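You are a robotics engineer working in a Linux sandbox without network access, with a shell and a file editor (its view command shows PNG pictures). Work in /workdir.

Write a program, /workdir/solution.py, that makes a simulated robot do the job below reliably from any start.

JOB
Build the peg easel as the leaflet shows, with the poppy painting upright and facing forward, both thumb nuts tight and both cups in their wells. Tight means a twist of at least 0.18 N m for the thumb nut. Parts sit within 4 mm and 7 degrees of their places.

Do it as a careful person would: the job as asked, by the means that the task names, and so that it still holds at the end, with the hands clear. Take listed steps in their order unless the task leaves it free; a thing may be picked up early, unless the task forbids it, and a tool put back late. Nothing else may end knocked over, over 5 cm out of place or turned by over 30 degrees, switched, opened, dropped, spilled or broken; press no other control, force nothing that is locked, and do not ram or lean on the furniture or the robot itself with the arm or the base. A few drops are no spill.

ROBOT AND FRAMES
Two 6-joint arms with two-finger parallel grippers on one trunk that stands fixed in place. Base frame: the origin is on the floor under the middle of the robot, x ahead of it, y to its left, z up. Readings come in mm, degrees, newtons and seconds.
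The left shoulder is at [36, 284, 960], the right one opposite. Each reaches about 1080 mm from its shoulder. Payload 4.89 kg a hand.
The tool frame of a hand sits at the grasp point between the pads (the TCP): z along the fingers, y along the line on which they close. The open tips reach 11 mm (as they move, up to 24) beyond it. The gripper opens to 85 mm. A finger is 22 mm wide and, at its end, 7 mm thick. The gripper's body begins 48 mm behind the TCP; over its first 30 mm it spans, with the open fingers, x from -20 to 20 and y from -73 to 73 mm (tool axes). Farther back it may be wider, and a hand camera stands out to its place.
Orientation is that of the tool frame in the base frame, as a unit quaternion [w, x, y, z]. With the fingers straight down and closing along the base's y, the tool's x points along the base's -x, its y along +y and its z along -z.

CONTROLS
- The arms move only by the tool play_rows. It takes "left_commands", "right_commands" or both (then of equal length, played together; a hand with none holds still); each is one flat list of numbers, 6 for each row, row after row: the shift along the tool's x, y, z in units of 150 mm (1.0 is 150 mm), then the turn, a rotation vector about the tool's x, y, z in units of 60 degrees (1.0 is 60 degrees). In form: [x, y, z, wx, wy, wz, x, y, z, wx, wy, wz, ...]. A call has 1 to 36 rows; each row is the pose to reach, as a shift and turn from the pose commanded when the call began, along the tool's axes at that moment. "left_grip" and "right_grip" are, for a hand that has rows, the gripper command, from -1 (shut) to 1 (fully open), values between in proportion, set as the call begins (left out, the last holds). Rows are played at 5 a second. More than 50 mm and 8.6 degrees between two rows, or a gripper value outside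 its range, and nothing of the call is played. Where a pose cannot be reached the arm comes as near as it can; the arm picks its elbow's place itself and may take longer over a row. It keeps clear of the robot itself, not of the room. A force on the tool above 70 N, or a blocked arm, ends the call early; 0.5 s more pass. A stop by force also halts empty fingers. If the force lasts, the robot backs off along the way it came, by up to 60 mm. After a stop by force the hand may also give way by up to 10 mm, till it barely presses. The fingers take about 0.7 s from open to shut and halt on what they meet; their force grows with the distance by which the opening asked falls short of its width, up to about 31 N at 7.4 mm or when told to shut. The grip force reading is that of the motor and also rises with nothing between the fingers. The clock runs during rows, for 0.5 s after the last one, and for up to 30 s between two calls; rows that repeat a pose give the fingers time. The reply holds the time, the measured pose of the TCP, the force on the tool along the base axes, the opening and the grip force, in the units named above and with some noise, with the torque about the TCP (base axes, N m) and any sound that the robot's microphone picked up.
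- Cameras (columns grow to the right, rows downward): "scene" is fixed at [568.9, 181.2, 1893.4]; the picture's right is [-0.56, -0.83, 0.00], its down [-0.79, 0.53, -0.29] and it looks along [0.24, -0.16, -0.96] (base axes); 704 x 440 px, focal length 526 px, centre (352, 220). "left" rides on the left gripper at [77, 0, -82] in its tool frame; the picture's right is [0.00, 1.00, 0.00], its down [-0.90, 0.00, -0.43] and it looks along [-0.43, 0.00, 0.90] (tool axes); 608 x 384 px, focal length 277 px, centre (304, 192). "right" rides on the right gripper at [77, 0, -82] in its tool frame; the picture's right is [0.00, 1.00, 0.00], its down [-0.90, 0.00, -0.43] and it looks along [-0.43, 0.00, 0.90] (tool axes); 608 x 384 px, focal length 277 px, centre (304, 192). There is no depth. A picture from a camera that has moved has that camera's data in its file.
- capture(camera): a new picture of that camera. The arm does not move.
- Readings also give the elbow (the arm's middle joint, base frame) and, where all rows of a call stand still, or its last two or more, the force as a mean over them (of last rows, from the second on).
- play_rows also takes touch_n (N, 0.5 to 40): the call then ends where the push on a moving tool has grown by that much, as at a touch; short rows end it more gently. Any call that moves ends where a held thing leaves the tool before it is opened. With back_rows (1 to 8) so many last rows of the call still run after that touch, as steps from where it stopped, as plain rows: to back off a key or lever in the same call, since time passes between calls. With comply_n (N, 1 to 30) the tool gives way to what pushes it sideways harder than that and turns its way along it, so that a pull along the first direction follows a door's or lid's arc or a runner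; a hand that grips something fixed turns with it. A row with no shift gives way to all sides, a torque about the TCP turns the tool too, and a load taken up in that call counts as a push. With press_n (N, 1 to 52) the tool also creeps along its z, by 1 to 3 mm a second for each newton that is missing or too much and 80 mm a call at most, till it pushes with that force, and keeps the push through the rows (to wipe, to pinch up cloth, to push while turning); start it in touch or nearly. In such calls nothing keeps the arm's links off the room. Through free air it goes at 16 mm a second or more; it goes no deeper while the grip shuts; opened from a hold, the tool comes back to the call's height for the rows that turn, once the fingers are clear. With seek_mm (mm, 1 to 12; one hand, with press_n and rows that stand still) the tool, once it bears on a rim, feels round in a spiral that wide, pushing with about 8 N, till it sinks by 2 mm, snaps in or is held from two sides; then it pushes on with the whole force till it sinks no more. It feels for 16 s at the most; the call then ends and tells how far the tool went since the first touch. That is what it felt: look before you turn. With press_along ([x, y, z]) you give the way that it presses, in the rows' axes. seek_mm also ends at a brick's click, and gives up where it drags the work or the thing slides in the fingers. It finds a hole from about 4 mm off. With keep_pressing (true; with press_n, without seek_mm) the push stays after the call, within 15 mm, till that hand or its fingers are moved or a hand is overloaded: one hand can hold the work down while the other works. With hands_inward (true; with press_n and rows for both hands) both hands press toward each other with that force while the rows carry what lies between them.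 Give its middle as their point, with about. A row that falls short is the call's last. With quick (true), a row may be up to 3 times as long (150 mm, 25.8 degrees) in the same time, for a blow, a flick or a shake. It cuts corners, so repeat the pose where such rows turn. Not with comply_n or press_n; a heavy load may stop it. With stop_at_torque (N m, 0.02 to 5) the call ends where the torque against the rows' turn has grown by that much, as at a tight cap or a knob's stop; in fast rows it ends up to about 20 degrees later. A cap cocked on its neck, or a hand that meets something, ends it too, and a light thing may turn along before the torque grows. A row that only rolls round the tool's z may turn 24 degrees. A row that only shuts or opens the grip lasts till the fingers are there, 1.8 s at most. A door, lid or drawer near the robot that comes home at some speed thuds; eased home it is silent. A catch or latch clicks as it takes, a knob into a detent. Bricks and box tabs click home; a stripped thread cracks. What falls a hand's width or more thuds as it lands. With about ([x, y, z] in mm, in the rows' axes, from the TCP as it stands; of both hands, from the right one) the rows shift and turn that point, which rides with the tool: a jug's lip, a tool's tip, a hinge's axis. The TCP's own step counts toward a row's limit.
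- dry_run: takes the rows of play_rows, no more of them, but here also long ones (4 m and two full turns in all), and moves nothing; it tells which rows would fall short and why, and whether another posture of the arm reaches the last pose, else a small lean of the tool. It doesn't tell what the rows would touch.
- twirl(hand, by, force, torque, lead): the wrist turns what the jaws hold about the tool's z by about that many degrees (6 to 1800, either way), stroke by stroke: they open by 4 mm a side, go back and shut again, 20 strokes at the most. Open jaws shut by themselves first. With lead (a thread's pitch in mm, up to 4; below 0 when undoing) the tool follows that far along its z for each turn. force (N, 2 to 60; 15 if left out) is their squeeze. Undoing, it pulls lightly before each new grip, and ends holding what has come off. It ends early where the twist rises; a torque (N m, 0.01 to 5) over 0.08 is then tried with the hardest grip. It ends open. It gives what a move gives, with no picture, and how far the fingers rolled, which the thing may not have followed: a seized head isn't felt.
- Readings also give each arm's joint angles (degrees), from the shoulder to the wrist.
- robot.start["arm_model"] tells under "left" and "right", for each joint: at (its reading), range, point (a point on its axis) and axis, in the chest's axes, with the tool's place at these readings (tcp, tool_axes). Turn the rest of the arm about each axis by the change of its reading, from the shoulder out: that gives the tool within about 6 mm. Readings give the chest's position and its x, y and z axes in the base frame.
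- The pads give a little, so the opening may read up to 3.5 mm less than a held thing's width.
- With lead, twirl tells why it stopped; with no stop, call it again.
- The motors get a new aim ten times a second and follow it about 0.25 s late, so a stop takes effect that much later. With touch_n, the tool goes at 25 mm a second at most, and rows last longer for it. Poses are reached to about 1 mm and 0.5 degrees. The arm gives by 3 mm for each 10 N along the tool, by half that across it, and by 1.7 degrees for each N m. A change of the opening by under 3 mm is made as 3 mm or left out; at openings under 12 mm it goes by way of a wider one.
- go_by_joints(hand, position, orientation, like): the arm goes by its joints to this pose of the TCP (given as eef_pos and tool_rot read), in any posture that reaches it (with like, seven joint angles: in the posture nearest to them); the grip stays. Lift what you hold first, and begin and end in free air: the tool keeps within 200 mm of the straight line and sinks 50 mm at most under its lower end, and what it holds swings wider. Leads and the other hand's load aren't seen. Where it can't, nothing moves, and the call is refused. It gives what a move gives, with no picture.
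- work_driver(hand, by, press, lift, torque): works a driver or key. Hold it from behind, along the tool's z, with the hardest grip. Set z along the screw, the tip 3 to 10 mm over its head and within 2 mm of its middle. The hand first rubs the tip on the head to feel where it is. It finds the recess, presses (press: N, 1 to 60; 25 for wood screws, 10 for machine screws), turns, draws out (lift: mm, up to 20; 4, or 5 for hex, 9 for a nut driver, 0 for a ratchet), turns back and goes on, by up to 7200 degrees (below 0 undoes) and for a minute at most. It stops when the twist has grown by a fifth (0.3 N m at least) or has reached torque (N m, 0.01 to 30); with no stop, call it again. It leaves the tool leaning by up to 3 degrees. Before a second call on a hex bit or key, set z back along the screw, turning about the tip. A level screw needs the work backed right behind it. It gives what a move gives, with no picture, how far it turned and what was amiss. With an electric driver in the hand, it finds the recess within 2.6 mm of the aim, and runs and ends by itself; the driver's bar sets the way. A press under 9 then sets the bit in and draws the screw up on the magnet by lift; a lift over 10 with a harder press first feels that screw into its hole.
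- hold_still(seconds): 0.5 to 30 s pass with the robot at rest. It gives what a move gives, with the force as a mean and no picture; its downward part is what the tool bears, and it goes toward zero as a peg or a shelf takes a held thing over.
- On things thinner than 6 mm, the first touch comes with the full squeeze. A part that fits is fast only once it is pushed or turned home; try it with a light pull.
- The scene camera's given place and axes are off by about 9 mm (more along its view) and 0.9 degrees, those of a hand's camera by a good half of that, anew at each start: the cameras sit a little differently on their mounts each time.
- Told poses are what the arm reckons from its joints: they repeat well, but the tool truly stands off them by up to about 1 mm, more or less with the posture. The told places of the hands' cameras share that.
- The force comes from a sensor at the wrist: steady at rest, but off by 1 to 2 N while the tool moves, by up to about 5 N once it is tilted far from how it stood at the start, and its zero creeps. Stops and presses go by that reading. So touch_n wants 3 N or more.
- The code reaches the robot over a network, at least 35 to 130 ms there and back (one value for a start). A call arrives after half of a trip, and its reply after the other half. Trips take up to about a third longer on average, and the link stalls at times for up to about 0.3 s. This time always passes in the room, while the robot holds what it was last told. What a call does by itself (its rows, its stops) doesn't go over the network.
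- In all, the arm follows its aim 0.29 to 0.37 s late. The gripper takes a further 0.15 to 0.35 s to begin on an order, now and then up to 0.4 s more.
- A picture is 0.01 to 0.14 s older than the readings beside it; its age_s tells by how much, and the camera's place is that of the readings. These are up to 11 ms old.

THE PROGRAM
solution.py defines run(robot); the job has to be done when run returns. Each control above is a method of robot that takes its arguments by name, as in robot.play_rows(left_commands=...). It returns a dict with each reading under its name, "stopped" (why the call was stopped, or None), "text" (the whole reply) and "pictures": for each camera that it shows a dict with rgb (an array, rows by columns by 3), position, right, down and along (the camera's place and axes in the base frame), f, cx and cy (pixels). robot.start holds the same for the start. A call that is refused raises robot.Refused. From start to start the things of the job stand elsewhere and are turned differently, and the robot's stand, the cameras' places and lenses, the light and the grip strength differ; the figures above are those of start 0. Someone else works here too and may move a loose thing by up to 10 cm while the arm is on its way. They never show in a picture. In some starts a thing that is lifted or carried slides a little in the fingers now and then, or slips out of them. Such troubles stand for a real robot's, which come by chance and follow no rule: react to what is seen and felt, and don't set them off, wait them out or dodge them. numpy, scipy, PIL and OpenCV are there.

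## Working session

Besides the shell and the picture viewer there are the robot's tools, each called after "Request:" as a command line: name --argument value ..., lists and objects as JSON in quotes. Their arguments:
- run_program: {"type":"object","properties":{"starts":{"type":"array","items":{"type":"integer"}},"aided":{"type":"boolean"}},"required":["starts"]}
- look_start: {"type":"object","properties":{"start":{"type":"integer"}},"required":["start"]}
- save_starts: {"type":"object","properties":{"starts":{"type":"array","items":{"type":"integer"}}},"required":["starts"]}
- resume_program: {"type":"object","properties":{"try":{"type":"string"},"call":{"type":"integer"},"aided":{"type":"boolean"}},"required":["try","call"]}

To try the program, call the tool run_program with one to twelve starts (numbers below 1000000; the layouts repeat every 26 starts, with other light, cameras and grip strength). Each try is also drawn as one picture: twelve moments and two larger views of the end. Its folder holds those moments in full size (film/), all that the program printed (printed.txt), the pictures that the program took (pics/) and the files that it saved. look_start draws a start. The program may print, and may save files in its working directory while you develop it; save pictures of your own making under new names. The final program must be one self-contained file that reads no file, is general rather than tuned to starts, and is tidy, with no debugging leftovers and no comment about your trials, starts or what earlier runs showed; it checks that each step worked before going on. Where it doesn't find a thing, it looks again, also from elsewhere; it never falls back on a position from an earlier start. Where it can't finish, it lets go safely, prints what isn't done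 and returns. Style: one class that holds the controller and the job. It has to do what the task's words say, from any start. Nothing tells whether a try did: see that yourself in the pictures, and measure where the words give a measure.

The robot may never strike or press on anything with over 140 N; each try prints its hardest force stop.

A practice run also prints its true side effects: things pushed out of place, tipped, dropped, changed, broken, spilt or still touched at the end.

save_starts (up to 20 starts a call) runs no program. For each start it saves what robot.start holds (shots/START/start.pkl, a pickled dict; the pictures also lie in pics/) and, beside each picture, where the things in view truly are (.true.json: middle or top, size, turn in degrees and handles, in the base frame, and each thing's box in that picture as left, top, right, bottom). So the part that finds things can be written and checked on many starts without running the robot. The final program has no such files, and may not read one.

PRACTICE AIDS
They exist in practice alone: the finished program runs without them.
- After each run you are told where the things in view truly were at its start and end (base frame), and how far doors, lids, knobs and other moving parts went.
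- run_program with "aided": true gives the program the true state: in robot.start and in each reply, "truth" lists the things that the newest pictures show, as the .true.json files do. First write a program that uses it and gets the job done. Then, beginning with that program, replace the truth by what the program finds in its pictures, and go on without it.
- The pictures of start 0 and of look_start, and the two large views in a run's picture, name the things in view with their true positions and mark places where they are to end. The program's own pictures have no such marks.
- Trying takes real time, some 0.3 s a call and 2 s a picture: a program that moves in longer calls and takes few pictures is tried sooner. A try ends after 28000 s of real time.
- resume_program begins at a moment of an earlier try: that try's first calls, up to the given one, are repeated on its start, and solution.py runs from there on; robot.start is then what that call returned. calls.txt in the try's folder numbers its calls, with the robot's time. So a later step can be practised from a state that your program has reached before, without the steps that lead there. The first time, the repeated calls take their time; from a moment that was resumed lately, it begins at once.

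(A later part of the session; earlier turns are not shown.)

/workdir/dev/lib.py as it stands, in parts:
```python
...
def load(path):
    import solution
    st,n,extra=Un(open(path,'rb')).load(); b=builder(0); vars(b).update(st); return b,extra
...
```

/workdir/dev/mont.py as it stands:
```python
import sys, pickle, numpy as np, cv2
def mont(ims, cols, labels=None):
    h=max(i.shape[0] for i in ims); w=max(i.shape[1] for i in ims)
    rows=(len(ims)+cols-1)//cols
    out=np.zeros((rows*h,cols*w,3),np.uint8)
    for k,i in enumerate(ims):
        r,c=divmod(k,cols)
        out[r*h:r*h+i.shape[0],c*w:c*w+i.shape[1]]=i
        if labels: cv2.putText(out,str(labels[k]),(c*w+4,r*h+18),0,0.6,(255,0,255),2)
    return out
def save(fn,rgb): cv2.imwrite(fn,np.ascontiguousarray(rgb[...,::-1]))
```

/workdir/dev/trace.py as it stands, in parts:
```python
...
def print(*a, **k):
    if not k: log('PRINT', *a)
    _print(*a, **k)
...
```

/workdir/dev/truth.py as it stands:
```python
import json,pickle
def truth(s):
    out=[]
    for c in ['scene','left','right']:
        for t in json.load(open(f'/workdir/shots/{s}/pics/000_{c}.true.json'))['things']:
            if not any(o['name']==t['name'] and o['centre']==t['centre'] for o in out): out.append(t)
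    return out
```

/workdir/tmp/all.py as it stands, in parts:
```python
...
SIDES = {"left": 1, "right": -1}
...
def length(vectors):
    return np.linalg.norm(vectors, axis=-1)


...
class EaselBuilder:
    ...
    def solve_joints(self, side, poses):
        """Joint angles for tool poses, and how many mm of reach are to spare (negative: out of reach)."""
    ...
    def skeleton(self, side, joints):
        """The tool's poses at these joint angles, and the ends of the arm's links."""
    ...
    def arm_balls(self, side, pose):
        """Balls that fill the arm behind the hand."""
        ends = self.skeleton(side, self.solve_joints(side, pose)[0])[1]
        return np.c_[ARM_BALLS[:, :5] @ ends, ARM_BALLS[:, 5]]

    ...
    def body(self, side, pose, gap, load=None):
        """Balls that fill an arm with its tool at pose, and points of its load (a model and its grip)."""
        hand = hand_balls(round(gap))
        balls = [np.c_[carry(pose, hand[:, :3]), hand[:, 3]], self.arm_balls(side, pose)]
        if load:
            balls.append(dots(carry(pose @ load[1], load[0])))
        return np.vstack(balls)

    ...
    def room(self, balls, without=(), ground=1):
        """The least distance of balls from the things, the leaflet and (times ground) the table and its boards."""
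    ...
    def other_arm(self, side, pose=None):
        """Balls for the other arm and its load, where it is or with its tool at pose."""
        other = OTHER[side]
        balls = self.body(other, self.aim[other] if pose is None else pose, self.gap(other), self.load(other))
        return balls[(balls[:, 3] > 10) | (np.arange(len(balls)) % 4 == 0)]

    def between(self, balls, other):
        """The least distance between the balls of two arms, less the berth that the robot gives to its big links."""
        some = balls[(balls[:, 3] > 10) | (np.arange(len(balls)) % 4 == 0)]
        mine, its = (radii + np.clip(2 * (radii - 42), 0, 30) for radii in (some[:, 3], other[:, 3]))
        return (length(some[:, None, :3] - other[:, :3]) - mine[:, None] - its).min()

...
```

```bash
cd /workdir && cat dev/trace.py dev/tx.py dev/t1.py dev/lib.py dev/sub.py; cat dev/sum.sh dev/build.sh; sed -n 845,875p runs/036_start60/calls.txt | cut -c1-250
```

```text
# ======== development tracer
import pickle, time, os, traceback
np.set_printoptions(precision=2, suppress=True, linewidth=200)
COUNT = [0, 0]
KEEP = []; T0 = time.time()
def log(*a):
    with open('log.txt', 'a') as f: print(f"[{COUNT[0]}]", *a, file=f)
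_print = print
def print(*a, **k):
    if not k: log('PRINT', *a)
    _print(*a, **k)
_call = EaselBuilder.call
def call(self, control, **k):
    COUNT[0] += 1
    r = _call(self, control, **k)
    if control == 'capture': COUNT[1] += 1
    extra = {a: (np.round(v, 2).tolist() if not isinstance(v, (str, bool)) else v) for a, v in k.items() if 'commands' not in a and a != 'camera'}
    side = 'left' if 'left_commands' in k or k.get('hand') == 'left' else 'right'
    sound = [l for l in r['text'].split('\n') if 'sound' in l.lower() or 'heard' in l.lower()]
    if control != 'capture' and control != 'hold_still' and (r.get('stopped') or sound or any('grip' not in a for a in extra) or extra.get(side + '_grip') == -1):
        log('   ', side[0], control if control != 'play_rows' else '', extra, 'pos', np.array(self.reading[side + '_eef_pos']), 'F', np.array(self.reading[side + '_force']), 'T', np.array(self.reading[side + '_torque']),
            'gap', self.reading[side + '_finger_gap'], (r.get('stopped') or '').replace('the force on the tool changed by as much as was asked','TOUCH').split('; the commanded')[0][:250], *sound, {a: v for a, v in r.items() if not a.startswith(('left_', 'right_', 'chest', 'pictures', 'truth', 'text', 'stopped', 'left j', 'right j')) and a != 't'} or '')
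    return r
EaselBuilder.call = call
def wrap(name, before=None, after=None):
    f = getattr(EaselBuilder, name)
    def g(self, *a, **k):
        if before: before(self, *a, **k)
        try: r = f(self, *a, **k)
        except Setback as e:
            if not getattr(e, 'told', 0): e.told = 1; log('SETBACK in', name, ':', e)
            raise
        except Exception as e:
            if not getattr(e, 'told', 0):
                import traceback; e.told = 1; log('SETBACK BUG in', name, ':', traceback.format_exc())
            raise
        if after: after(self, r, *a, **k)
        return r
    setattr(EaselBuilder, name, g)
def overlay(b, p, things, scale=2):
    o = cv2.resize(p.rgb, None, fx=scale, fy=scale, interpolation=cv2.INTER_CUBIC)
    for t in things:
        m = b.match(p, t, 2.5)
        if m:
            for u, n, f, w in zip(m.pixels, m.normals, m.offsets, m.weights):
                cv2.circle(o, tuple(np.int32((u - n * f + .5) * scale)), 1, (0, 0, 255) if abs(f) < 1 and w > .3 else (255, 0, 255), -1)
    return o
def snap(b, pics, things, tag):
    if pics: cv2.imwrite(f'o{COUNT[0]:04d}_{tag}.jpg', np.hstack([overlay(b, p, things) for p in pics[:3]])[..., ::-1], [1, 85])
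def slim(pics): return [Record(**{**vars(p), 'layers': {}}) for p in pics]
def state(b): return {k: v for k, v in vars(b).items() if k != 'robot'}
ALL_MODELS = [BASE, UPRIGHT, LEDGE, HOLDER, RAIL, PAINTING, PEG, NUT, CUP, BLOCK, BOARD, RACK]
class Pk(pickle.Pickler):
    def persistent_id(self, o): return next((m.name for m in ALL_MODELS if m is o), None)
class Un(pickle.Unpickler):
    def persistent_load(self, n): return next(m for m in ALL_MODELS if m.name == n)
def checkpoint(b, tag, extra=None):
    with open(f'c{COUNT[0]:04d}_{tag}.pkl', 'wb') as f: Pk(f).dump((state(b), COUNT[0], extra))
def restore(b, path):
    st, COUNT[0], extra = Un(open(path, 'rb')).load(); vars(b).update(st); return extra
def yaw_of(T): return np.degrees(np.arctan2(T[1, 0], T[0, 0]))
def told(b, t): return f"{t.model.name} {b.middle(t)} yaw {yaw_of(b.where(t)):.1f} tilt {angle(b.where(t)[:3, 2], UP):.1f}"
wrap('take_stock', after=lambda b, r: (log('stock', b.table, [untwist(b.mount[s]) for s in SIDES]), checkpoint(b, 'stock')))
wrap('inspect', after=lambda b, r, t, s: (log('inspect', s, told(b, t), 'like', round(b.likeness(r, t), 2), len(r)), snap(b, r, [t], 'inspect_' + t.model.name)))
wrap('find_again', before=lambda b, t: log('FIND AGAIN', told(b, t)), after=lambda b, r, t: log('  found', told(b, t)))
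wrap('grasp', before=lambda b, t, p, pics: log('grasp', p.side, t.model.name, 'cost', round(p.cost, 1), 'open', p.opening, 'tip', carry(p.grasp.pose, [0, 0, tip(p.grasp.width)]), 'z', p.grasp.pose[:3, 2], 'x', p.grasp.pose[:3, 0], 'DETOUR' * hasattr(p, 'place')))
_cap = EaselBuilder.capture
def capture(self, side):
    p = _cap(self, side); KEEP.append(p); del KEEP[:-4]; return p
EaselBuilder.capture = capture
G0 = {}
wrap('measure_grip', before=lambda b, s: G0.update(g=b.held[s].grip), after=lambda b, r, s: (log('  grip', 'like', round(r, 2), 'change', untwist(shift(z=-12) @ b.held[s].grip @ inverse(G0['g']) @ shift(z=12))), snap(b, KEEP[-1:], [b.held[s]], 'grip')))
def fe0(b, pics, part=None):
    G0.update(g=part and (part.grip if part.seat is None else part.seat), b=b.base.pose)
    if KEEP_FITS and (part or not any(b.held.values())): checkpoint(b, 'fit', (slim(pics), part))
def fe1(b, r, pics, part=None):
    if part is None and any(b.held.values()): return
    ups = [t for t in b.all_of(UPRIGHT) if t.seat is not None]; h = [part] if part else []
    ch = '' if not part else untwist(shift(z=-12) @ part.grip @ inverse(G0['g']) @ shift(z=12)) if part.seat is None else untwist(inverse(part.meant) @ part.seat)
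    log('  fit base', untwist(inverse(G0['b']) @ b.base.pose), 'part', ch, 'like', np.array([[b.likeness([p], t) for p in pics] for t in [b.base] + h]).ravel(),
        'tops', *[(inverse(MAST)[:3, :3] @ (carry(t.seat, [0, 0, 240]) - carry(t.meant, [0, 0, 240]))).round(1) for t in ups])
    snap(b, pics, b.family(b.base) + h, 'fit')
KEEP_FITS = False
wrap('fit_easel', fe0, fe1)
for n in ('travel', 'fetch', 'bring', 'move_base', 'align'): wrap(n)
def tr(b, *names):
    for t in b.reading.get('truth', []):
        if any(n in t['name'] for n in names) and 'board' not in t['name'] and 'leaflet' not in t['name']: log('    TRUE', t['name'], t['centre'], t['yaw'], t['tilt'], 'on mast', carry(inverse(b.base.pose @ MAST @ shift(z=-SOCKET_DEPTH)), t['centre']).round(1))

wrap('fit_grip', before=lambda b, s, P: G0.update(g2=b.held[s].grip), after=lambda b, r, s, P: len(P) > 1 and log('  grip2', 'like', round(r, 2), 'change', untwist(shift(z=-12) @ b.held[s].grip @ inverse(G0['g2']) @ shift(z=12))))
def pl1(b, r, side, poses, gap=None, **k):
    if not r and not k and apart(b.tool(side), b.aim[side])[0] > 3: log('  SHORT', side, b.aim[side][:3, 3], apart(b.tool(side), b.aim[side]), *[l for l in b.reading['text'].split('\n') if 'row ' in l])
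wrap('play', after=pl1)

def al1(b, r, side, task):
    log('  aligned', untwist(inverse(b.base.pose @ b.seat_of(task, task.twin, task.tight + 4)) @ b.held[side].pose))
wrap('align', after=al1)
wrap('advance', after=lambda b, r, side, task, *a, **k: log('  left', round(b.height_left(side, task), 1)))
wrap('enter', after=lambda b, r, side, task, feel: log('  entered', r, round(b.height_left(side, task), 1)))
def ex1(b, r, task):
    if r:
        h, m = b.offsets(task, b.where(task.part))
        log('EXAMINED', task.model.name, 'like', round(b.likeness(r, task.part), 2), 'height', round(h, 1), 'miss', length(m).round(1), 'lean', round(angle(task.part.seat[:3, 2], task.part.meant[:3, 2]), 1), 'HOME' if b.is_home(task) else 'not home'); snap(b, r, b.family(b.base), 'examine')
    else: log('EXAMINED', task.model.name, 'GONE'); snap(b, KEEP[-3:], b.family(b.base), 'examine')
    tr(b, task.model.name)
wrap('examine', after=ex1)
wrap('install', before=lambda b, task: (log('=== install', task.model.name, 't', b.reading['t'], 'real', round(time.time() - T0)), checkpoint(b, 'install')))
wrap('move_base', before=lambda b, goal: (log('=== move base'), checkpoint(b, 'move')))
wrap('make_room', before=lambda b: log('MAKE ROOM'))
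wrap('recover', before=lambda b, task, keep: checkpoint(b, 'recover'))
for n in ('observe', 'put_away', 'lay_down', 'take_hold_again', 'tighten', 'check_hold'): wrap(n)

wrap('survey', before=lambda b, jitter: log('survey; known', [t.model.name for t in b.things]))
wrap('review', before=lambda b: log('review'), after=lambda b, r: (log('reviewed', [t.done for t in b.tasks]), snap(b, KEEP[-2:], b.family(b.base), 'review')))
wrap('run', after=lambda b, r: log('END t', b.reading['t'], 'real', round(time.time() - T0), 'pics', COUNT[1]))
def pegs(b):
    M = inverse(b.base.pose @ MAST @ shift(z=-SOCKET_DEPTH))
    return [carry(M, t['centre']).round(1).tolist() for t in b.reading.get('truth', []) if t['name'] == 'easel peg']
def st1(b, r, side, goal, gap, sink=0, **k):
    T = np.array(b.reading[side + '_torque']) @ b.aim[side][:3, :3]
    if gap > 30: log('     back t', b.reading['t'], 'j', b.reading[side + '_joint angles'][6])
    else: log('     stroke t', b.reading['t'], 'j', b.reading[side + '_joint angles'][6], 'Tz', round(T[2], 3), 'other F', b.force(OTHER[side]))
wrap('stroke', after=st1)
wrap('choose_hands', after=lambda b, p, t: log('  hands', p.side, p.end, round(p.cost, 1), p.grasp.pose[:3, 2], p.grasp.pose[:3, 0]))
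wrap('tighten', after=lambda b, r, t, p: log('  tightened', t.fast, 't', b.reading['t']))
wrap('capture', after=lambda b, r, s: b.tasks[7].done and pegs(b) and log('     pegs', b.reading['t'], pegs(b)))
wrap('choose_drag', after=lambda b, p, t: log('DRAG', told(b, t), p and (p.side, round(p.cost, 1), p.move, p.tool[:3, 2])))
def last_look(b, r, pics, thing, rough=False):
    if sys._getframe(2).f_code.co_name == 'grasp': log('  last look', thing.model.name, np.array([b.likeness([p], thing) for p in pics]), 'points', round(b.agreement(pics[-1:], thing)[1]))
import sys
wrap('settle', after=last_look)
LATEST = []
wrap('capture', after=lambda b, r, s: LATEST.append(b.reading.get('truth', [])) or LATEST.__delitem__(slice(0, -3)))
NAME_OF = {'base': 'easel base', 'upright': 'easel upright', 'ledge': 'canvas ledge', 'holder': 'top canvas holder', 'rail': 'head rail', 'painting': 'poppy field painting', 'peg': 'easel peg', 'nut': 'thumb nut', 'cup': 'dipper cup'}
def verdict(b, r):
    if not b.base: return
    log('OWN base', b.base.pose[:2, 3], round(yaw_of(b.base.pose), 1), 'fast', [t.fast for t in b.tasks[8:10]])
    T = list(b.robot.capture(camera='scene').get('truth', [])) + [t for L in LATEST[::-1] for t in L]
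    if not T: return
    q = next(t for t in T if t['name'] == 'easel base'); B = shift(*q['centre'][:2], 740) @ turn('z', q['yaw']); out = []; ok = True
    for task in b.tasks:
        P = B @ task.seat; c = carry(P, task.model.middle); C = [t for t in T if t['name'] == NAME_OF[task.model.name]]
        t = min(C, key=lambda t: length(c - t['centre']) // 15) if C else None
        if t is None or length(c - t['centre']) > 40: out.append(task.model.name + ' UNSEEN'); ok &= task.model is PEG; continue
        d, tilt = length(c - t['centre']), abs(t['tilt'] - angle(P[:3, 2], UP))
        yaw = 0 if task.model.round else abs((t['yaw'] - q['yaw'] + 180) % 360 - 180)
        if task.model is UPRIGHT or task.model is RAIL: yaw = min(yaw, 180 - yaw)
        good = d < 4 and tilt < 7 and yaw < 7; ok &= good
        out.append(f"{task.model.name[:3]} {d:.1f}" + ('' if good else f" BAD tilt {tilt:.0f} yaw {yaw:.0f}"))
    log('VERDICT', 'OK' if ok else 'FAILED', ' | '.join(out))
wrap('run', after=verdict)

def wake(robot, path):
    b = EaselBuilder(robot); reading = b.reading; restore(b, path); b.reading = reading; b.doubt = 0
    b.aim = {s: b.tool(s) for s in SIDES}
    return b
def truths(b):
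    T = {}
    for t in b.reading.get('truth', []): T.setdefault(t['name'], []).append(t)
    return T
def probe(b, side, tag=''):
    p = b.capture(side); b.fit_easel([p]) if 0 else 0
    T = truths(b); out = []
    M = inverse(b.base.pose @ MAST @ shift(z=-SOCKET_DEPTH))
    for n in ('easel peg', 'easel upright', 'canvas ledge', 'easel base', 'thumb nut'):
        for t in sorted(T.get(n, []), key=lambda t: t['centre'][1]):
            c = carry(M, t['centre'])
            if abs(c[0]) < 100: out.append(f"{n.split()[-1][:3]} {c.round(1)} {t['yaw']:.0f}/{t['tilt']}")
    log('PROBE', tag, ' | '.join(out)); return p
def prep():
    pass

def run(robot):
    import pickle
    b = EaselBuilder(robot); rows = []
    f = b.capture
    def capture(side):
        p = f(side); rows.append((side, p.told, b.tool(side))); return p
    b.capture = capture
    b.survey(0)
    pickle.dump(rows, open('rows.pkl', 'wb'))
import pickle,sys,types,time,glob; sys.path.insert(0,'/workdir'); sys.path.insert(0,'/workdir/dev')
open('/workdir/tmp/all.py','w').write(''.join(open(f).read() for f in sorted(glob.glob('/workdir/src/*.py'))))
exec(compile(''.join(open(f).read() for f in sorted(glob.glob('/workdir/src/*.py'))),'/workdir/tmp/all.py','exec'),globals())
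from mont import mont,save
from truth import truth
np.set_printoptions(precision=2,suppress=True,linewidth=170)
def builder(s): return EaselBuilder(types.SimpleNamespace(start=pickle.load(open(f'/workdir/shots/{s%26}/start.pkl','rb'))))
def draw(b,p,things,scale=2):
    o=cv2.resize(p.rgb,None,fx=scale,fy=scale,interpolation=cv2.INTER_CUBIC)
    for t in things:
        m=b.match(p,t,2.5)
        if m:
            for u,n,f,w in zip(m.pixels,m.normals,m.offsets,m.weights):
                cv2.circle(o,tuple(np.int32((u-n*f+.5)*scale)),1,(0,0,255) if abs(f)<1 and w>.3 else (255,0,0),-1)
    return o
def yaw_of(T): return np.degrees(np.arctan2(T[1,0],T[0,0]))
NAMES={'base':'easel base','upright':'easel upright','ledge':'canvas ledge','holder':'top canvas holder','rail':'head rail','painting':'poppy field painting','peg':'easel peg','nut':'thumb nut','cup':'dipper cup'}
MODELS={m.name:m for m in (BASE,UPRIGHT,LEDGE,HOLDER,RAIL,PAINTING,PEG,NUT,CUP,BLOCK,BOARD,RACK)}
def err(s,t):
    c=carry(t.pose,t.model.middle); T=[q for q in truth(s%26) if q['name']==NAMES.get(t.model.name) or (t.model is BOARD and 'board' in q['name'])]
    if not T: return f'{c}'
    q=min(T,key=lambda q:length(c-q['centre']))
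    return f"{c-q['centre']} yaw {yaw_of(t.pose):.1f}/{q['yaw']} tilt {angle(t.pose[:3,2],UP):.0f}/{q['tilt']}"
def crop(b,p,t,size=200,dots=True,centre=None,radius=None):
    pose=b.pose_in(p,t); c=carry(pose,t.model.middle) if centre is None else centre
    u,d=project(p,b.lens(p),c); r=(radius or t.model.radius*1.35)*p.f/max(d,1); k=size/(2*r)
    if d<30 or not(0<u[0]<608 and 0<u[1]<384): return None
    M=np.array([[k,0,size/2-k*u[0]],[0,k,size/2-k*u[1]]]); o=cv2.warpAffine(p.rgb,M,(size,size),flags=cv2.INTER_CUBIC)
    m=b.match(p,t,2.5) if dots else None
    if m:
        for q,n,f,w in zip(m.pixels,m.normals,m.offsets,m.weights):
            cv2.circle(o,tuple(np.int32(np.round(M@np.r_[q-n*f,1]))),1,(0,0,255) if abs(f)<1 and w>.3 else (255,0,255),-1)
    return o
def world(s):
    b=builder(s); b.mount,T=pickle.load(open(f'/workdir/tmp/w{s}.pkl','rb')); b.things=[b.new_thing(MODELS[n],p) for n,p in T]; b.base=b.things[0]; return b
class Un(pickle.Unpickler):
    def persistent_load(self, n): return MODELS[n]
def load(path):
    import solution
    st,n,extra=Un(open(path,'rb')).load(); b=builder(0); vars(b).update(st); return b,extra
def why(b,side,poses,gap,without=()):
    j,sp=b.solve_joints(side,poses); best=(99,)
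    if sp.min()<3: return f'reach {sp.round()} {j[np.argmin(sp)].round()}'
    for k,pose in enumerate(poses):
        balls=b.body(side,pose,gap); balls[:,3]+=4*(balls[:,3]>12)
        h=(balls[:,2]-740-balls[:,3])*6; i=np.argmin(h)
        if h[i]<best[0]: best=(round(h[i],1),'table',k,carry(inverse(pose),balls[i,:3]).round(),balls[i,3])
        for t in b.things:
            if any(t is w for w in without): continue
            for place,half,r in t.model.solids:
                d=(distances(balls[:,:3],b.where(t)@place,half,r)-balls[:,3])*(6 if t.model is BOARD else 1); i=np.argmin(d)
                if d[i]<best[0]: best=(round(d[i],1),t.model.name,k,carry(inverse(pose),balls[i,:3]).round(),balls[i,3])
    return best
import json
def pics_of(b,run,upto,first=1):
    out=[]
    for f in sorted(glob.glob(f'/workdir/runs/{run}/pics/*.png')):
        n,side=f.split('/')[-1][:-4].split('_')
        if side=='scene' or not first<=int(n)<=upto: continue
        s=json.load(open(f[:-4]+'.json')); told=frame(s['position'],s['along'],s['down']); o=OTHER[side]
        out.append(Record(side=side,rgb=cv2.imread(f)[...,::-1].copy(),f=s['f'],gap=85,layers={},centre=np.array([s['cx'],s['cy']])-.5,told=told,error=EYE,tools={side:told@inverse(LENS),o:b.rest_pose(o)},other=b.body(o,b.rest_pose(o),85),n=int(n)))
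    return out
def sub(p,a,b,n=1):
    p='/workdir/src/'+p; s=open(p).read(); assert a in s,(p,a); open(p,'w').write(s.replace(a,b) if n==0 else s.replace(a,b,n))
def swap(p,start,end,new):
    p='/workdir/src/'+p; s=open(p).read(); a=s.index(start); b=s.index(end,a+1) if end else len(s); open(p,'w').write(s[:a]+new+s[b:])
#!/bin/bash
# sum.sh TRY : short account of each start of a try
cd /workdir
for d in $(ls -d runs/$1_start* | sort -t t -k3 -n); do echo "## $d"; grep -E "SETBACK|END|VERDICT|FIND|DRAG|GONE|MAKE|DETOUR|Cannot|Not done|Traceback|ERROR" $d/log.txt | grep -v "PRINT Setback" | cut -c1-${2:-150} | awk '!s[substr($0,index($0,"]"))]++' | head -${3:-12}; done
#!/bin/bash
# build.sh [dev files...] : joins src pieces into solution.py
cd /workdir; cat src/*.py "$@" > solution.py; python3 -m py_compile solution.py && wc -l solution.py
845 1715.7 s play_rows
846 1717.4 s play_rows
847 1719.8 s play_rows
848 1721.5 s play_rows
849 1721.6 s capture
850 1725.3 s play_rows
851 1727.4 s play_rows
852 1727.5 s capture
853 1732.4 s play_rows
854 1734.2 s play_rows
855 1736.7 s play_rows
856 1740.5 s play_rows
857 1745.4 s play_rows
858 1748.7 s play_rows
859 1749.5 s play_rows
860 1753.5 s play_rows
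861 1756.6 s play_rows
862 1757.5 s play_rows
863 1757.5 s capture
864 1762.2 s play_rows
865 1765.1 s play_rows
866 1767.0 s play_rows
867 1767.1 s capture
868 1770.7 s play_rows
869 1773.8 s play_rows
870 1777.0 s play_rows
871 1780.4 s play_rows
872 1786.3 s play_rows
873 1787.8 s play_rows
874 1791.8 s play_rows
875 1794.9 s play_rows
```

```bash
cd /workdir && grep -n "" runs/036_start60/log.txt | awk -F: '$1>0' | tail -120 | cut -c1-220 | head -90; cat tmp/q4.py
```

```text
355:[738]   grip like 0.89 change [-0.01  0.01  0.01  0.03 -0.43 -0.  ]
356:[741]      pegs 1457.5 [[-60.4, -5.0, 55.5], [59.9, -5.1, 55.5]]
357:[742]      pegs 1457.5 [[-60.4, -5.0, 55.5], [59.9, -5.1, 55.5]]
358:[742]   grip2 like 0.78 change [ 0.44  0.03 -0.63  0.17  0.11 -0.01]
359:[742]   fit base [-0.06 -0.07 -0.18 -0.    0.02  0.01] part [-0.35 -0.09  0.47  0.1  -0.63 -0.  ] like [0.92 0.   0.88 0.57] tops [ 0.3 -0.8 -0.1] [ 0.4  0.4 -0. ]
360:[748]      pegs 1469.6 [[-60.4, -3.1, 56.1], [59.9, -2.9, 55.9]]
361:[749]      pegs 1469.6 [[-60.4, -3.1, 56.1], [59.9, -2.9, 55.9]]
362:[749]   grip2 like 0.67 change [-0.6   0.14  1.06 -0.07 -1.16 -0.02]
363:[749]   fit base [-0.08 -0.14 -0.29  0.02  0.03  0.01] part [ 0.75 -0.06 -1.04  0.18 -0.17 -0.  ] like [0.91 0.76 0.   0.86 0.55 0.6 ] tops [-0.2 -1.1 -0.1] [-0.6 -0.4  0.1]
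364:[752]      pegs 1473.3 [[-60.9, -3.3, 55.7], [59.4, -3.1, 55.7]]
365:[753]      pegs 1473.3 [[-60.9, -3.3, 55.7], [59.4, -3.1, 55.7]]
366:[753]   fit base [-0.48 -0.   -0.32 -0.    0.11 -0.01] part [-0.2   0.06  0.36 -0.   -0.04 -0.  ] like [0.92 0.77 0.   0.87 0.51 0.59] tops [0.1 0.3 0.1] [-0.4 -0.4 -0.1]
367:[753]   aligned [ 0.46  0.12 -0.04  0.27  0.22 -0.09]
368:[755]     l  {'touch_n': 4} pos [ 708.4  -53.3 1042.2] F [-1.9  0.8 -0.1] T [-0.05 -0.24  0.04] gap 26.0 stopped in row 9 (left hand): TOUCH 
369:[755]   entered True 7.4
370:[760]      pegs 1485.1 [[-60.6, -3.3, 55.9], [59.7, -3.2, 56.1]]
371:[764]      pegs 1494.5 [[-60.6, -3.3, 55.9], [59.7, -3.2, 56.1]]
372:[764]   fit base [ 0.53 -0.46  0.37  0.04 -0.14 -0.18] part [ 1.43 -0.36  4.94  0.13  0.09  0.1 ] like [0.94 0.95 0.73 0.87] tops [-0.2 -0.2  0. ] [-0.   0.8 -0. ]
373:[764] EXAMINED nut like 0.82 height 5.1 miss [1.7] lean 0.8 not home
374:[764]     TRUE thumb nut [711.0, -56.0, 1023.0] -74.0 12 on mast [ 57.7   2.5 269.6]
375:[764]     TRUE thumb nut [686.0, -172.0, 1017.0] 18.0 12 on mast [-61.    0.5 263.2]
376:[764]   hands left -1 0.6 [ 0.87  0.   -0.48] [-0.48  0.   -0.87]
377:[771]      pegs 1513.7 [[-61.0, -2.9, 55.8], [59.3, -2.4, 55.7]]
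378:[772]      pegs 1513.7 [[-61.0, -2.9, 55.8], [59.3, -2.4, 55.7]]
379:[772]   fit base [-0.13  0.67  0.12  0.07 -0.01  0.03] part [ 1.38 -0.47  4.92  0.17 -0.83 -0.  ] like [0.87 0.82 0.95 0.95 0.88 0.   0.73 0.88] tops [-0.2 -0.8 -0.1] [-0.7  0.7 -0. ]
380:[774]     r  {'touch_n': 6} pos [ 726.2 -226.1  838.9] F [-1.1  1.6  3.1] T [-0.44  0.04 -0.13] gap 68.4  
381:[776]     l  {'touch_n': 6} pos [ 707.9  -54.8 1043.3] F [-2.1  0.9  0. ] T [-0.11 -0.3   0.02] gap 33.5  
382:[777]      back t 1522.1 j 166.6
383:[778]     r  {'right_grip': -1.0} pos [ 726.  -226.1  838.8] F [-1.9  1.6  3. ] T [-0.41  0.01 -0.17] gap 54.0  
384:[780]     l  {'stop_at_torque': 0.12, 'left_grip': -0.51} pos [ 709.   -54.7 1042.3] F [-1.7  1.4  0. ] T [-0.09 -0.32  0.02] gap 26.0  
385:[780]      stroke t 1529.5 j -167.4 Tz -0.024 other F [-2.2  2.2 -1.2]
386:[781]      back t 1533.7 j 166.8
387:[782]     l  {'stop_at_torque': 0.12, 'left_grip': -0.51} pos [ 708.6  -54.3 1041.3] F [-1.   0.3  0.5] T [-0.03 -0.2   0.05] gap 25.6  
388:[782]      stroke t 1537.8 j -167.1 Tz -0.046 other F [-2.6  2.3 -0.3]
389:[783]      back t 1541.6 j 166.8
390:[784]     l  {'stop_at_torque': 0.12, 'left_grip': -0.51} pos [ 709.3  -54.7 1040.1] F [-1.8  1.2  0.8] T [-0.11 -0.27  0.01] gap 25.2  
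391:[784]      stroke t 1546.1 j -167.3 Tz -0.02 other F [-2.3  1.7 -0.3]
392:[785]      back t 1550.0 j 166.9
393:[786]     l  {'stop_at_torque': 0.12, 'left_grip': -0.51} pos [ 709.3  -54.3 1039.3] F [-2.   1.5  0.7] T [-0.03 -0.36  0.06] gap 25.2  
394:[786]      stroke t 1555.7 j -167.5 Tz -0.048 other F [-2.2  1.8 -0.6]
395:[787]      back t 1559.7 j 166.9
396:[788]     l  {'stop_at_torque': 0.12, 'left_grip': -0.51} pos [ 709.9  -55.1 1038.3] F [-1.5  0.7  0.4] T [ 0.06 -0.25  0.06] gap 25.2  
397:[788]      stroke t 1564.2 j -167.6 Tz -0.035 other F [-1.8  2.  -0.6]
398:[789]      back t 1568.2 j 166.7
399:[790]     l  {'stop_at_torque': 0.12, 'left_grip': -0.51} pos [ 709.7  -54.9 1037.7] F [-1.9  0.2 -0.4] T [-0.06 -0.25  0.03] gap 25.2  
400:[790]      stroke t 1574.3 j -167.1 Tz -0.03 other F [-2.   1.8  0.2]
401:[791]      back t 1579.3 j 166.5
402:[792]     l  {'stop_at_torque': 0.12, 'left_grip': -0.51} pos [ 710.   -54.6 1038. ] F [-1.6  1.7  1. ] T [-0.04 -0.22 -0.16] gap 25.2 stopped in row 10 (left hand): the torque grew by the amount asked 
403:[792]      stroke t 1582.2 j -1.4 Tz 0.158 other F [-1.4  1.8  1.2]
404:[793]     l twirl {'hand': 'left', 'by': 360, 'force': 15, 'torque': 0.27, 'lead': 0.0} pos [ 710.5  -54.5 1037.9] F [-1.5  0.3  0.2] T [-0.01 -0.19  0.03] gap 38.4 the twist at the wrist rose to the torque asked for
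405:[800]   tightened True t 1623.7
406:[803]      pegs 1627.8 [[-60.4, -5.4, 55.1], [59.5, -2.9, 55.5]]
407:[806]      pegs 1634.5 [[-60.4, -5.4, 55.1], [59.5, -2.9, 55.5]]
408:[806]   fit base [ 1.22 -0.75 -0.04  0.13  0.05  0.72] part [ 0.92  0.02 -0.64 -0.31 -0.24 -0.02] like [0.89 0.91 0.84 0.88] tops [-0.5  1.3 -0. ] [-0.2  0.4  0. ]
409:[806] EXAMINED nut like 0.88 height -0.6 miss [0.8] lean 1.3 HOME
410:[806]     TRUE thumb nut [714.0, -56.0, 1017.0] -84.0 12 on mast [ 57.9   1.2 262.9]
411:[806]     TRUE thumb nut [688.0, -172.0, 1017.0] 19.0 12 on mast [-61.    0.5 262.8]
412:[806] === install cup t 1634.5 real 2248
413:[809]      pegs 1641.9 [[-61.5, -3.7, 55.4], [58.4, -2.8, 55.6]]
414:[811]      pegs 1645.8 [[-61.5, -3.7, 55.4], [58.4, -2.8, 55.6]]
415:[814]      pegs 1650.9 [[-61.5, -3.7, 55.4], [58.4, -2.8, 55.6]]
416:[814] inspect right cup [ 657.02 -402.55  760.98] yaw 0.5 tilt 0.5 like 0.83 3
417:[814] grasp right cup cost 2.7 open 48 tip [-1.39  0.   15.39] z [-0.17  0.   -0.98] x [-0.98  0.    0.17] 
418:[817]      pegs 1658.2 [[-61.5, -3.7, 55.4], [58.4, -2.8, 55.6]]
419:[817]   last look cup [0.77 0.8  0.81 0.81] points 30
420:[819]     r  {'touch_n': 6} pos [ 660.6 -403.8  783.6] F [ 0.2 -1.9  0. ] T [ 0.29  0.04 -0.01] gap 48.4  
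421:[820]     r  {'right_grip': -1.0} pos [ 660.6 -403.9  783.7] F [ 0.1 -1.4  0. ] T [0.23 0.02 0.  ] gap 34.5  
422:[822]      pegs 1665.4 [[-61.5, -3.7, 55.4], [58.4, -2.8, 55.6]]
423:[822]   grip like 0.78 change [ 0.34  0.07  0.25 -0.52 -0.55 -0.09]
424:[825]      pegs 1671.3 [[-61.5, -3.7, 55.4], [58.4, -2.8, 55.6]]
425:[825]   grip like 0.61 change [-0.04  0.08 -0.04  0.25  0.25  0.05]
426:[830]      pegs 1686.0 [[-61.5, -3.7, 55.4], [58.4, -2.8, 55.6]]
427:[831]      pegs 1686.0 [[-61.5, -3.7, 55.4], [58.4, -2.8, 55.6]]
428:[831]   fit base [ 0.04 -0.02 -0.1   0.07 -0.06  0.01] part [ 0.08 -0.09 -0.08  0.01  0.06 -0.  ] like [0.83 0.9  0.64 0.57] tops [ 0.4  0.4 -0. ] [ 0.1  0.1 -0. ]
429:[841]      pegs 1708.5 [[-60.6, -4.8, 55.1], [59.2, -4.1, 55.3]]
430:[842]      pegs 1708.5 [[-60.6, -4.8, 55.1], [59.2, -4.1, 55.3]]
431:[842]   fit base [ 0.02 -0.06 -0.15 -0.   -0.03  0.02] part [ 0.02  0.01 -0.04 -0.01 -0.01 -0.  ] like [0.84 0.67 0.9  0.6  0.47 0.58] tops [ 0.8 -0.   0.1] [ 0.6 -0.   0.1]
432:[842]   aligned [-0.15  0.15  0.7   0.01  0.47 -0.04]
433:[844]     r  {'touch_n': 4} pos [ 829.5 -191.2  797.7] F [-0.5 -1.7  0.6] T [ 0.27 -0.1   0.01] gap 34.5 stopped in row 11 (right hand): TOUCH 
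434:[844]   entered True -0.3
435:[849]      pegs 1721.5 [[-60.6, -4.5, 55.2], [59.3, -4.0, 55.2]]
436:[852]      pegs 1727.4 [[-60.6, -4.5, 55.2], [59.3, -4.0, 55.2]]
437:[852]   fit base [0.88 0.33 0.29 0.05 0.05 0.06] part [ 0.1  -0.29  0.08 -0.25 -0.17  0.  ] like [0.81 0.85 0.82 0.76] tops [0. 0. 0.] [-0.  0.  0.]
438:[852] EXAMINED cup like 0.82 height 0.1 miss [0.4] lean 0.6 HOME
439:[852]     TRUE dipper cup [703.0, 160.0, 761.0] -84.0 0 on mast [266.3 109.9  23.7]
440:[852]     TRUE dipper cup [828.0, -189.0, 775.0] -179.0 0 on mast [-46.7 -87.4  -3.4]
441:[852] === install cup t 1727.4 real 2355
442:[855] SETBACK in travel : the right arm was stopped: the arm leant on something
443:[855] PRINT Setback: the right arm was stopped: the arm leant on something.
444:[856] SETBACK in recover : the right arm was stopped: the arm leant on something
exec(open('/workdir/dev/lib.py').read())
for f in sorted(glob.glob('/workdir/runs/038_*/rows.pkl')):
    rows=pickle.load(open(f,'rb'))
    for side in SIDES:
        R=[(t,e) for s,t,e in rows if s==side]
        D=np.array([untwist(inverse(t)@e@LENS) for t,e in R])
        A=np.vstack([np.c_[t[:3,:3],np.eye(3)] for t,e in R]); y=np.concatenate([(e@LENS-t)[:3,3] for t,e in R])
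        x=np.linalg.solve(A.T@A+np.diag([.02]*3+[.2]*3),A.T@y)
        print(f[14:26],side,len(R),'cam-frame b',x[:3].round(1),'base a',x[3:].round(1),'res',(A@x-y).std().round(2),'mean',D.mean(0).round(2),'sd',D.std(0).round(2))
```

```bash
cd /workdir && sed -n 441,520p runs/036_start60/log.txt | cut -c1-200; ls runs/036_start60/ | grep -v "^o" | tail -30; ls runs/036_start60/film; grep -i -n "lean" runs/036_start60/printed.txt | head -3; grep -rl "leant" runs/*/log.txt | head -20
```

```text
[852] === install cup t 1727.4 real 2355
[855] SETBACK in travel : the right arm was stopped: the arm leant on something
[855] PRINT Setback: the right arm was stopped: the arm leant on something.
[856] SETBACK in recover : the right arm was stopped: the arm leant on something
[856] PRINT Setback: the right arm was stopped: the arm leant on something.
[863]      pegs 1757.5 [[-60.5, -4.4, 54.9], [58.4, -4.2, 54.9]]
[867]      pegs 1767.0 [[-60.5, -4.4, 54.9], [58.4, -4.2, 54.9]]
[867] inspect right base [ 761.18 -127.05  769.6 ] yaw 77.3 tilt 0.2 like 0.84 2
[867] === install cup t 1767.0 real 2391
[870] SETBACK in travel : the right arm was stopped: the arm leant on something
[870] PRINT Setback: the right arm was stopped: the arm leant on something.
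[871] SETBACK in recover : the right arm was stopped: the arm leant on something
[871] PRINT Setback: the right arm was stopped: the arm leant on something.
[876]      pegs 1794.9 [[-59.6, -4.4, 55.3], [59.3, -4.3, 55.4]]
[880]      pegs 1804.4 [[-59.6, -4.4, 55.3], [59.3, -4.3, 55.4]]
[880] inspect right base [ 761.09 -127.05  769.47] yaw 77.2 tilt 0.1 like 0.85 2
[880] === install cup t 1804.4 real 2424
[883] SETBACK in travel : the right arm was stopped: the arm leant on something
[883] PRINT Setback: the right arm was stopped: the arm leant on something.
[884] SETBACK in recover : the right arm was stopped: the arm leant on something
[884] PRINT Setback: the right arm was stopped: the arm leant on something.
[889]      pegs 1832.6 [[-59.6, -4.6, 55.4], [59.3, -4.3, 55.5]]
[893]      pegs 1842.0 [[-59.6, -4.6, 55.4], [59.3, -4.3, 55.5]]
[893] inspect right base [ 761.14 -126.86  769.56] yaw 77.3 tilt 0.1 like 0.85 2
[893] === install cup t 1842.0 real 2459
[896] SETBACK in travel : the right arm was stopped: the arm leant on something
[896] PRINT Setback: the right arm was stopped: the arm leant on something.
[897] SETBACK in recover : the right arm was stopped: the arm leant on something
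[897] PRINT Setback: the right arm was stopped: the arm leant on something.
[897] PRINT Cannot go on: too many setbacks.
[899] PRINT Not done: cup
[899] END t 1863.0 real 2482 pics 257
[899] OWN base [ 760.83 -126.79] 77.3 fast [True, True]
[899] VERDICT FAILED upr 0.5 | upr 0.6 | peg 0.4 | peg 0.4 | led 1.4 | pai 1.8 | hol 1.1 | rai 2.0 | nut 0.6 | nut 0.5 | cup 0.6 | cup UNSEEN
c0261_recover.pkl
c0270_install.pkl
c0283_recover.pkl
c0291_install.pkl
c0357_move.pkl
c0395_install.pkl
c0444_install.pkl
c0502_install.pkl
c0548_install.pkl
c0614_install.pkl
c0717_install.pkl
c0806_install.pkl
c0852_install.pkl
c0855_recover.pkl
c0856_recover.pkl
c0867_install.pkl
c0870_recover.pkl
c0871_recover.pkl
c0880_install.pkl
c0883_recover.pkl
c0884_recover.pkl
c0893_install.pkl
c0896_recover.pkl
calls.txt
film
film.png
log.txt
pics
printed.txt
solution.py
00_0s.png
01_79s.png
02_119s.png
03_197s.png
04_322s.png
05_449s.png
06_698s.png
07_914s.png
08_1129s.png
09_1396s.png
10_1632s.png
11_1863s.png
3:Setback: the right arm was stopped: the arm leant on something.
4:Setback: the right arm was stopped: the arm leant on something.
5:Setback: the right arm was stopped: the arm leant on something.
runs/028_start15/log.txt
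runs/029_start15/log.txt
runs/035_start45/log.txt
runs/036_start60/log.txt
```

```bash
cd /workdir && export OMP_NUM_THREADS=1 OPENBLAS_NUM_THREADS=1 && cat > tmp/q5.py <<'E'
exec(open('/workdir/dev/lib.py').read())
for c in ('036_start60/c0852_install','036_start60/c0855_recover','036_start60/c0856_recover','036_start60/c0870_recover','036_start60/c0871_recover'):
    b,_=load(f'/workdir/runs/{c}.pkl')
    print('=====',c); print(b.reading['text'][:1500])
    for s in SIDES: print(s,b.aim[s][:3,3],b.aim[s][:3,2],b.solve_joints(s,b.aim[s]))
E
python3 tmp/q5.py; grep -n -B3 -A3 "leant" runs/035_start45/log.txt | cut -c1-200 | head -30
```

```text
===== 036_start60/c0852_install
taken
left [ 641.69 -190.78  866.46] [ 0.87 -0.08 -0.48] (array([ 46.89,  57.42,  79.43, 190.35, 125.77,  93.57]), array(185.19))
right [ 816.83 -244.53  872.51] [-0.03  0.51 -0.86] (array([ -6.15,  45.03,  70.69, 110.38,  59.87, 159.08]), array(147.29))
===== 036_start60/c0855_recover
t: 1736.7
left_eef_pos: [640.7, -190.7, 867.2]
left_tool_rot: [0.403, -0.463, 0.726, -0.311]
left_force: [-3.0, 1.5, -0.7]
left_torque: [-0.06, -0.31, -0.11]
left_finger_gap: 85.2
left_gripper_force: 0.1
left_joint angles: [46.9, 57.3, 0.0, 79.6, 190.4, 125.7, 93.5]
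left_elbow: [299.1, 154.1, 1190.0]
right_eef_pos: [696.3, 128.2, 851.9]
right_tool_rot: [-0.107, 0.91, 0.4, 0.033]
right_force: [0.1, -1.4, 0.7]
right_torque: [0.2, -0.01, 0.03]
right_finger_gap: 85.2
right_gripper_force: 0.0
right_joint angles: [28.1, 52.1, 0.0, 59.1, 116.0, 78.1, 161.2]
right_elbow: [353.0, -256.1, 1221.0]
right joints allow a turn about the tool's z of: [10.0, -330.0]
the right forearm leant on something, up to 25 N
chest position: [-0.6, 0.1, 960.0]
chest axes: [[1.0, 0.0, 0.0007], [0.0, 1.0, 0.0001], [-0.0007, -0.0001, 1.0]]
left [ 641.69 -190.78  866.46] [ 0.87 -0.08 -0.48] (array([ 46.89,  57.42,  79.43, 190.35, 125.77,  93.57]), array(185.19))
right [696.3 128.2 851.9] [-0.03  0.22 -0.97] (array([ 28.07,  52.01,  59.23, 116.02,  78.05, 161.12]), array(103.55))
===== 036_start60/c0856_recover
t: 1740.5
left_eef_pos: [641.2, -190.7, 866.7]
left_tool_rot: [0.403, -0.463, 0.726, -0.31]
left_force: [-2.3, 1.5, -0.4]
left_torque: [-0.06, -0.23, -0.16]
left_finger_gap: 85.2
left_gripper_force: 0.1
left_joint angles: [46.9, 57.3, 0.0, 79.6, 190.4, 125.7, 93.5]
left_elbow: [299.0, 154.0, 1189.0]
right_eef_pos: [643.7, 83.8, 1046.5]
right_tool_rot: [-0.107, 0.91, 0.399, 0.029]
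right_force: [-0.5, -1.1, -0.3]
right_torque: [0.2, -0.07, -0.01]
right_finger_gap: 85.2
right_gripper_force: 0.1
right_joint angles: [26.9, 34.6, 0.0, 60.4, 99.1, 77.9, 160.0]
right_elbow: [272.1, -303.8, 1310.1]
right joints allow a turn about the tool's z of: [10.0, -330.0]
the right forearm leant on something, up to 25 N
chest position: [0.1, 0.1, 959.9]
chest axes: [[1.0, 0.0, -0.0001], [0.0, 1.0, 0.0], [0.0001, 0.0, 1.0]]
left [ 640.7 -190.7  867.2] [ 0.87 -0.08 -0.48] (array([ 46.93,  57.28,  79.63, 190.48, 125.73,  93.5 ]), array(186.09))
right [ 643.7   83.8 1046.5] [-0.03  0.22 -0.98] (array([ 26.93,  34.67,  60.32,  99.07,  77.93, 160.01]), array(107.41))
===== 036_start60/c0870_recover
t: 1777.0
left_eef_pos: [640.8, -190.5, 866.9]
left_tool_rot: [0.403, -0.463, 0.726, -0.311]
left_force: [-2.2, 0.7, -0.2]
left_torque: [-0.03, -0.22, -0.09]
left_finger_gap: 85.2
left_gripper_force: 0.1
left_joint angles: [46.9, 57.3, 0.0, 79.6, 190.4, 125.7, 93.5]
left_elbow: [299.1, 154.0, 1190.0]
right_eef_pos: [706.3, 127.5, 849.9]
right_tool_rot: [-0.11, 0.826, 0.553, 0.01]
right_force: [0.1, -1.8, 0.4]
right_torque: [0.28, -0.01, 0.0]
right_finger_gap: 85.2
right_gripper_force: 0.1
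right_joint angles: [27.5, 55.9, 0.0, 50.7, 106.4, 77.3, 139.9]
right_elbow: [369.0, -251.0, 1198.0]
right joints allow a turn about the tool's z of: [30.0, -310.0]
the right forearm leant on something, up to 17 N
chest position: [-0.3, 0.1, 959.9]
chest axes: [[1.0, 0.0, 0.0005], [0.0, 1.0, 0.0], [-0.0005, 0.0, 1.0]]
left [ 641.2 -190.7  866.7] [ 0.87 -0.08 -0.48] (array([ 46.91,  57.34,  79.52, 190.34, 125.76,  93.5 ]), array(185.6))
right [706.3 127.5 849.9] [-0.11  0.19 -0.98] (array([ 27.5 ,  55.85,  50.76, 106.36,  77.32, 139.86]), array(75.71))
===== 036_start60/c0871_recover
t: 1780.4
left_eef_pos: [641.1, -190.7, 866.6]
left_tool_rot: [0.403, -0.463, 0.726, -0.31]
left_force: [-2.0, 0.5, -0.6]
left_torque: [-0.01, -0.23, -0.03]
left_finger_gap: 85.2
left_gripper_force: 0.1
left_joint angles: [46.9, 57.3, 0.0, 79.6, 190.4, 125.7, 93.5]
left_elbow: [298.9, 154.1, 1189.1]
right_eef_pos: [653.4, 81.4, 1046.9]
right_tool_rot: [-0.111, 0.826, 0.553, 0.008]
right_force: [-0.1, -1.4, -0.1]
right_torque: [0.23, -0.01, -0.01]
right_finger_gap: 85.2
right_gripper_force: 0.1
right_joint angles: [26.3, 38.7, 0.0, 52.4, 90.3, 77.3, 138.6]
right_elbow: [294.9, -296.1, 1292.1]
right joints allow a turn about the tool's z of: [30.0, -310.0]
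the right forearm leant on something, up to 18 N
chest position: [0.1, 0.1, 959.9]
chest axes: [[1.0, 0.0, 0.0], [0.0, 1.0, 0.0], [0.0, 0.0, 1.0]]
left [ 640.8 -190.5  866.9] [ 0.87 -0.08 -0.48] (array([ 46.91,  57.3 ,  79.65, 190.53, 125.72,  93.49]), array(186.17))
right [ 653.4   81.4 1046.9] [-0.11  0.19 -0.98] (array([ 26.22,  38.65,  52.45,  90.32,  77.25, 138.53]), array(80.96))
451-[783]      pegs 1598.2 [[58.5, -4.3, 54.5], [-60.7, -4.1, 54.7]]
452-[784]      pegs 1598.2 [[58.5, -4.3, 54.5], [-60.7, -4.1, 54.7]]
453-[784]   fit base [-0.03  0.01  0.03  0.01 -0.    0.01] part [ 0.02 -0.14 -0.03  0.03 -0.85 -0.02] like [0.95 0.88 0.62 0.27] tops [ 0.4  0.2 -0. ] [-0.4 -0.1 -0. ]
454:[785]     r  {'touch_n': 21} pos [875.5 -57.  802.4] F [-3.3  2.4 16.9] T [ 0.07  0.04 -0.09] gap 33.7  {'the right forearm leant on something, up to 23 N': ''}
455-[785]   left 1.6
456-[790]      pegs 1610.5 [[62.7, -5.3, 55.2], [-55.7, -2.0, 55.1]]
457-[793]      pegs 1617.0 [[62.7, -5.3, 55.2], [-55.7, -2.0, 55.1]]
```

```bash
cd /workdir && export OMP_NUM_THREADS=1 OPENBLAS_NUM_THREADS=1 && cat > tmp/q5.py <<'E'
exec(open('/workdir/dev/lib.py').read())
for c in ('036_start60/c0855_recover','036_start60/c0856_recover','036_start60/c0870_recover','036_start60/c0871_recover'):
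    b,_=load(f'/workdir/runs/{c}.pkl')
    print('=====',c)
    for s in SIDES: print(s, b.skeleton(s,b.solve_joints(s,b.aim[s])[0])[1].round().tolist())
    R=b.body('right',b.aim['right'],85); L=b.body('left',b.aim['left'],85)
    print('between',b.between(R,b.other_arm('right')),'room',b.room(R))
    A=b.arm_balls('right',b.aim['right'])
    d=length(A[:,None,:3]-L[:,:3])-A[:,None,3]-L[:,3]; i,j=np.unravel_index(d.argmin(),d.shape); print('raw',d.min(),A[i],L[j])
    print([round(b.room(A[k:k+1])) for k in range(len(A))])
E
python3 tmp/q5.py; python3 - <<'E'
from PIL import Image
im=Image.open('/workdir/runs/036_start60/film/11_1863s.png'); print(im.size)
E
ls runs/036_start60/pics | tail -12
```

```text
===== 036_start60/c0855_recover
left [[60.0, 420.0, 960.0], [305.0, 159.0, 1189.0], [488.0, -37.0, 903.0], [390.0, -129.0, 903.0], [431.0, -172.0, 983.0]]
right [[60.0, -420.0, 960.0], [355.0, -262.0, 1222.0], [678.0, -90.0, 1080.0], [615.0, 28.0, 1080.0], [702.0, 75.0, 1088.0]]
between 30.08134050821957 room 19.65571444325397
raw 83.59411147737725 [ 498.6  -185.97 1158.47   54.89] [ 430.55 -172.19  983.24   50.  ]
[524, 467, 417, 386, 362, 325, 285, 245, 206, 168, 132, 98, 69, 49, 22, 20, 21, 44, 80, 91, 75]
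===== 036_start60/c0856_recover
left [[60.0, 420.0, 960.0], [304.0, 159.0, 1190.0], [487.0, -37.0, 903.0], [389.0, -128.0, 903.0], [430.0, -172.0, 984.0]]
right [[60.0, -420.0, 960.0], [275.0, -311.0, 1310.0], [623.0, -134.0, 1275.0], [563.0, -14.0, 1275.0], [652.0, 31.0, 1283.0]]
between 83.82612261469183 room 79.37169632671889
raw 143.82612261469183 [ 182.26 -207.41 1257.12   70.  ] [ 206.07   67.26 1189.72   70.  ]
[549, 513, 488, 477, 473, 448, 413, 379, 346, 315, 287, 262, 241, 225, 214, 206, 221, 229, 242, 252, 232]
===== 036_start60/c0870_recover
left [[60.0, 420.0, 960.0], [304.0, 159.0, 1189.0], [487.0, -37.0, 903.0], [389.0, -129.0, 903.0], [430.0, -172.0, 984.0]]
right [[60.0, -420.0, 960.0], [372.0, -258.0, 1199.0], [705.0, -84.0, 1086.0], [643.0, 35.0, 1086.0], [732.0, 81.0, 1086.0]]
between 30.59326842040076 room 16.97355202961171
raw 79.44650311955911 [ 482.86 -199.82 1161.2    56.67] [ 410.05 -170.31  994.68   48.  ]
[517, 456, 400, 365, 336, 298, 259, 220, 182, 145, 111, 81, 59, 45, 19, 23, 17, 36, 71, 79, 74]
===== 036_start60/c0871_recover
left [[60.0, 420.0, 960.0], [304.0, 159.0, 1190.0], [487.0, -37.0, 903.0], [389.0, -128.0, 903.0], [430.0, -172.0, 984.0]]
right [[60.0, -420.0, 960.0], [298.0, -303.0, 1292.0], [649.0, -130.0, 1284.0], [590.0, -9.0, 1284.0], [680.0, 35.0, 1283.0]]
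between 71.77521205599845 room 91.52506756569946
raw 131.77521205599845 [ 238.69 -182.44 1291.89   70.  ] [ 206.24   67.25 1189.59   70.  ]
[539, 499, 467, 451, 443, 419, 385, 353, 322, 295, 270, 249, 234, 224, 219, 211, 223, 228, 239, 249, 229]
(640, 400)
928_right.json
928_right.png
937_right.json
937_right.png
941_right.json
941_right.png
951_right.json
951_right.png
955_right.json
955_right.png
962_scene.json
962_scene.png
```

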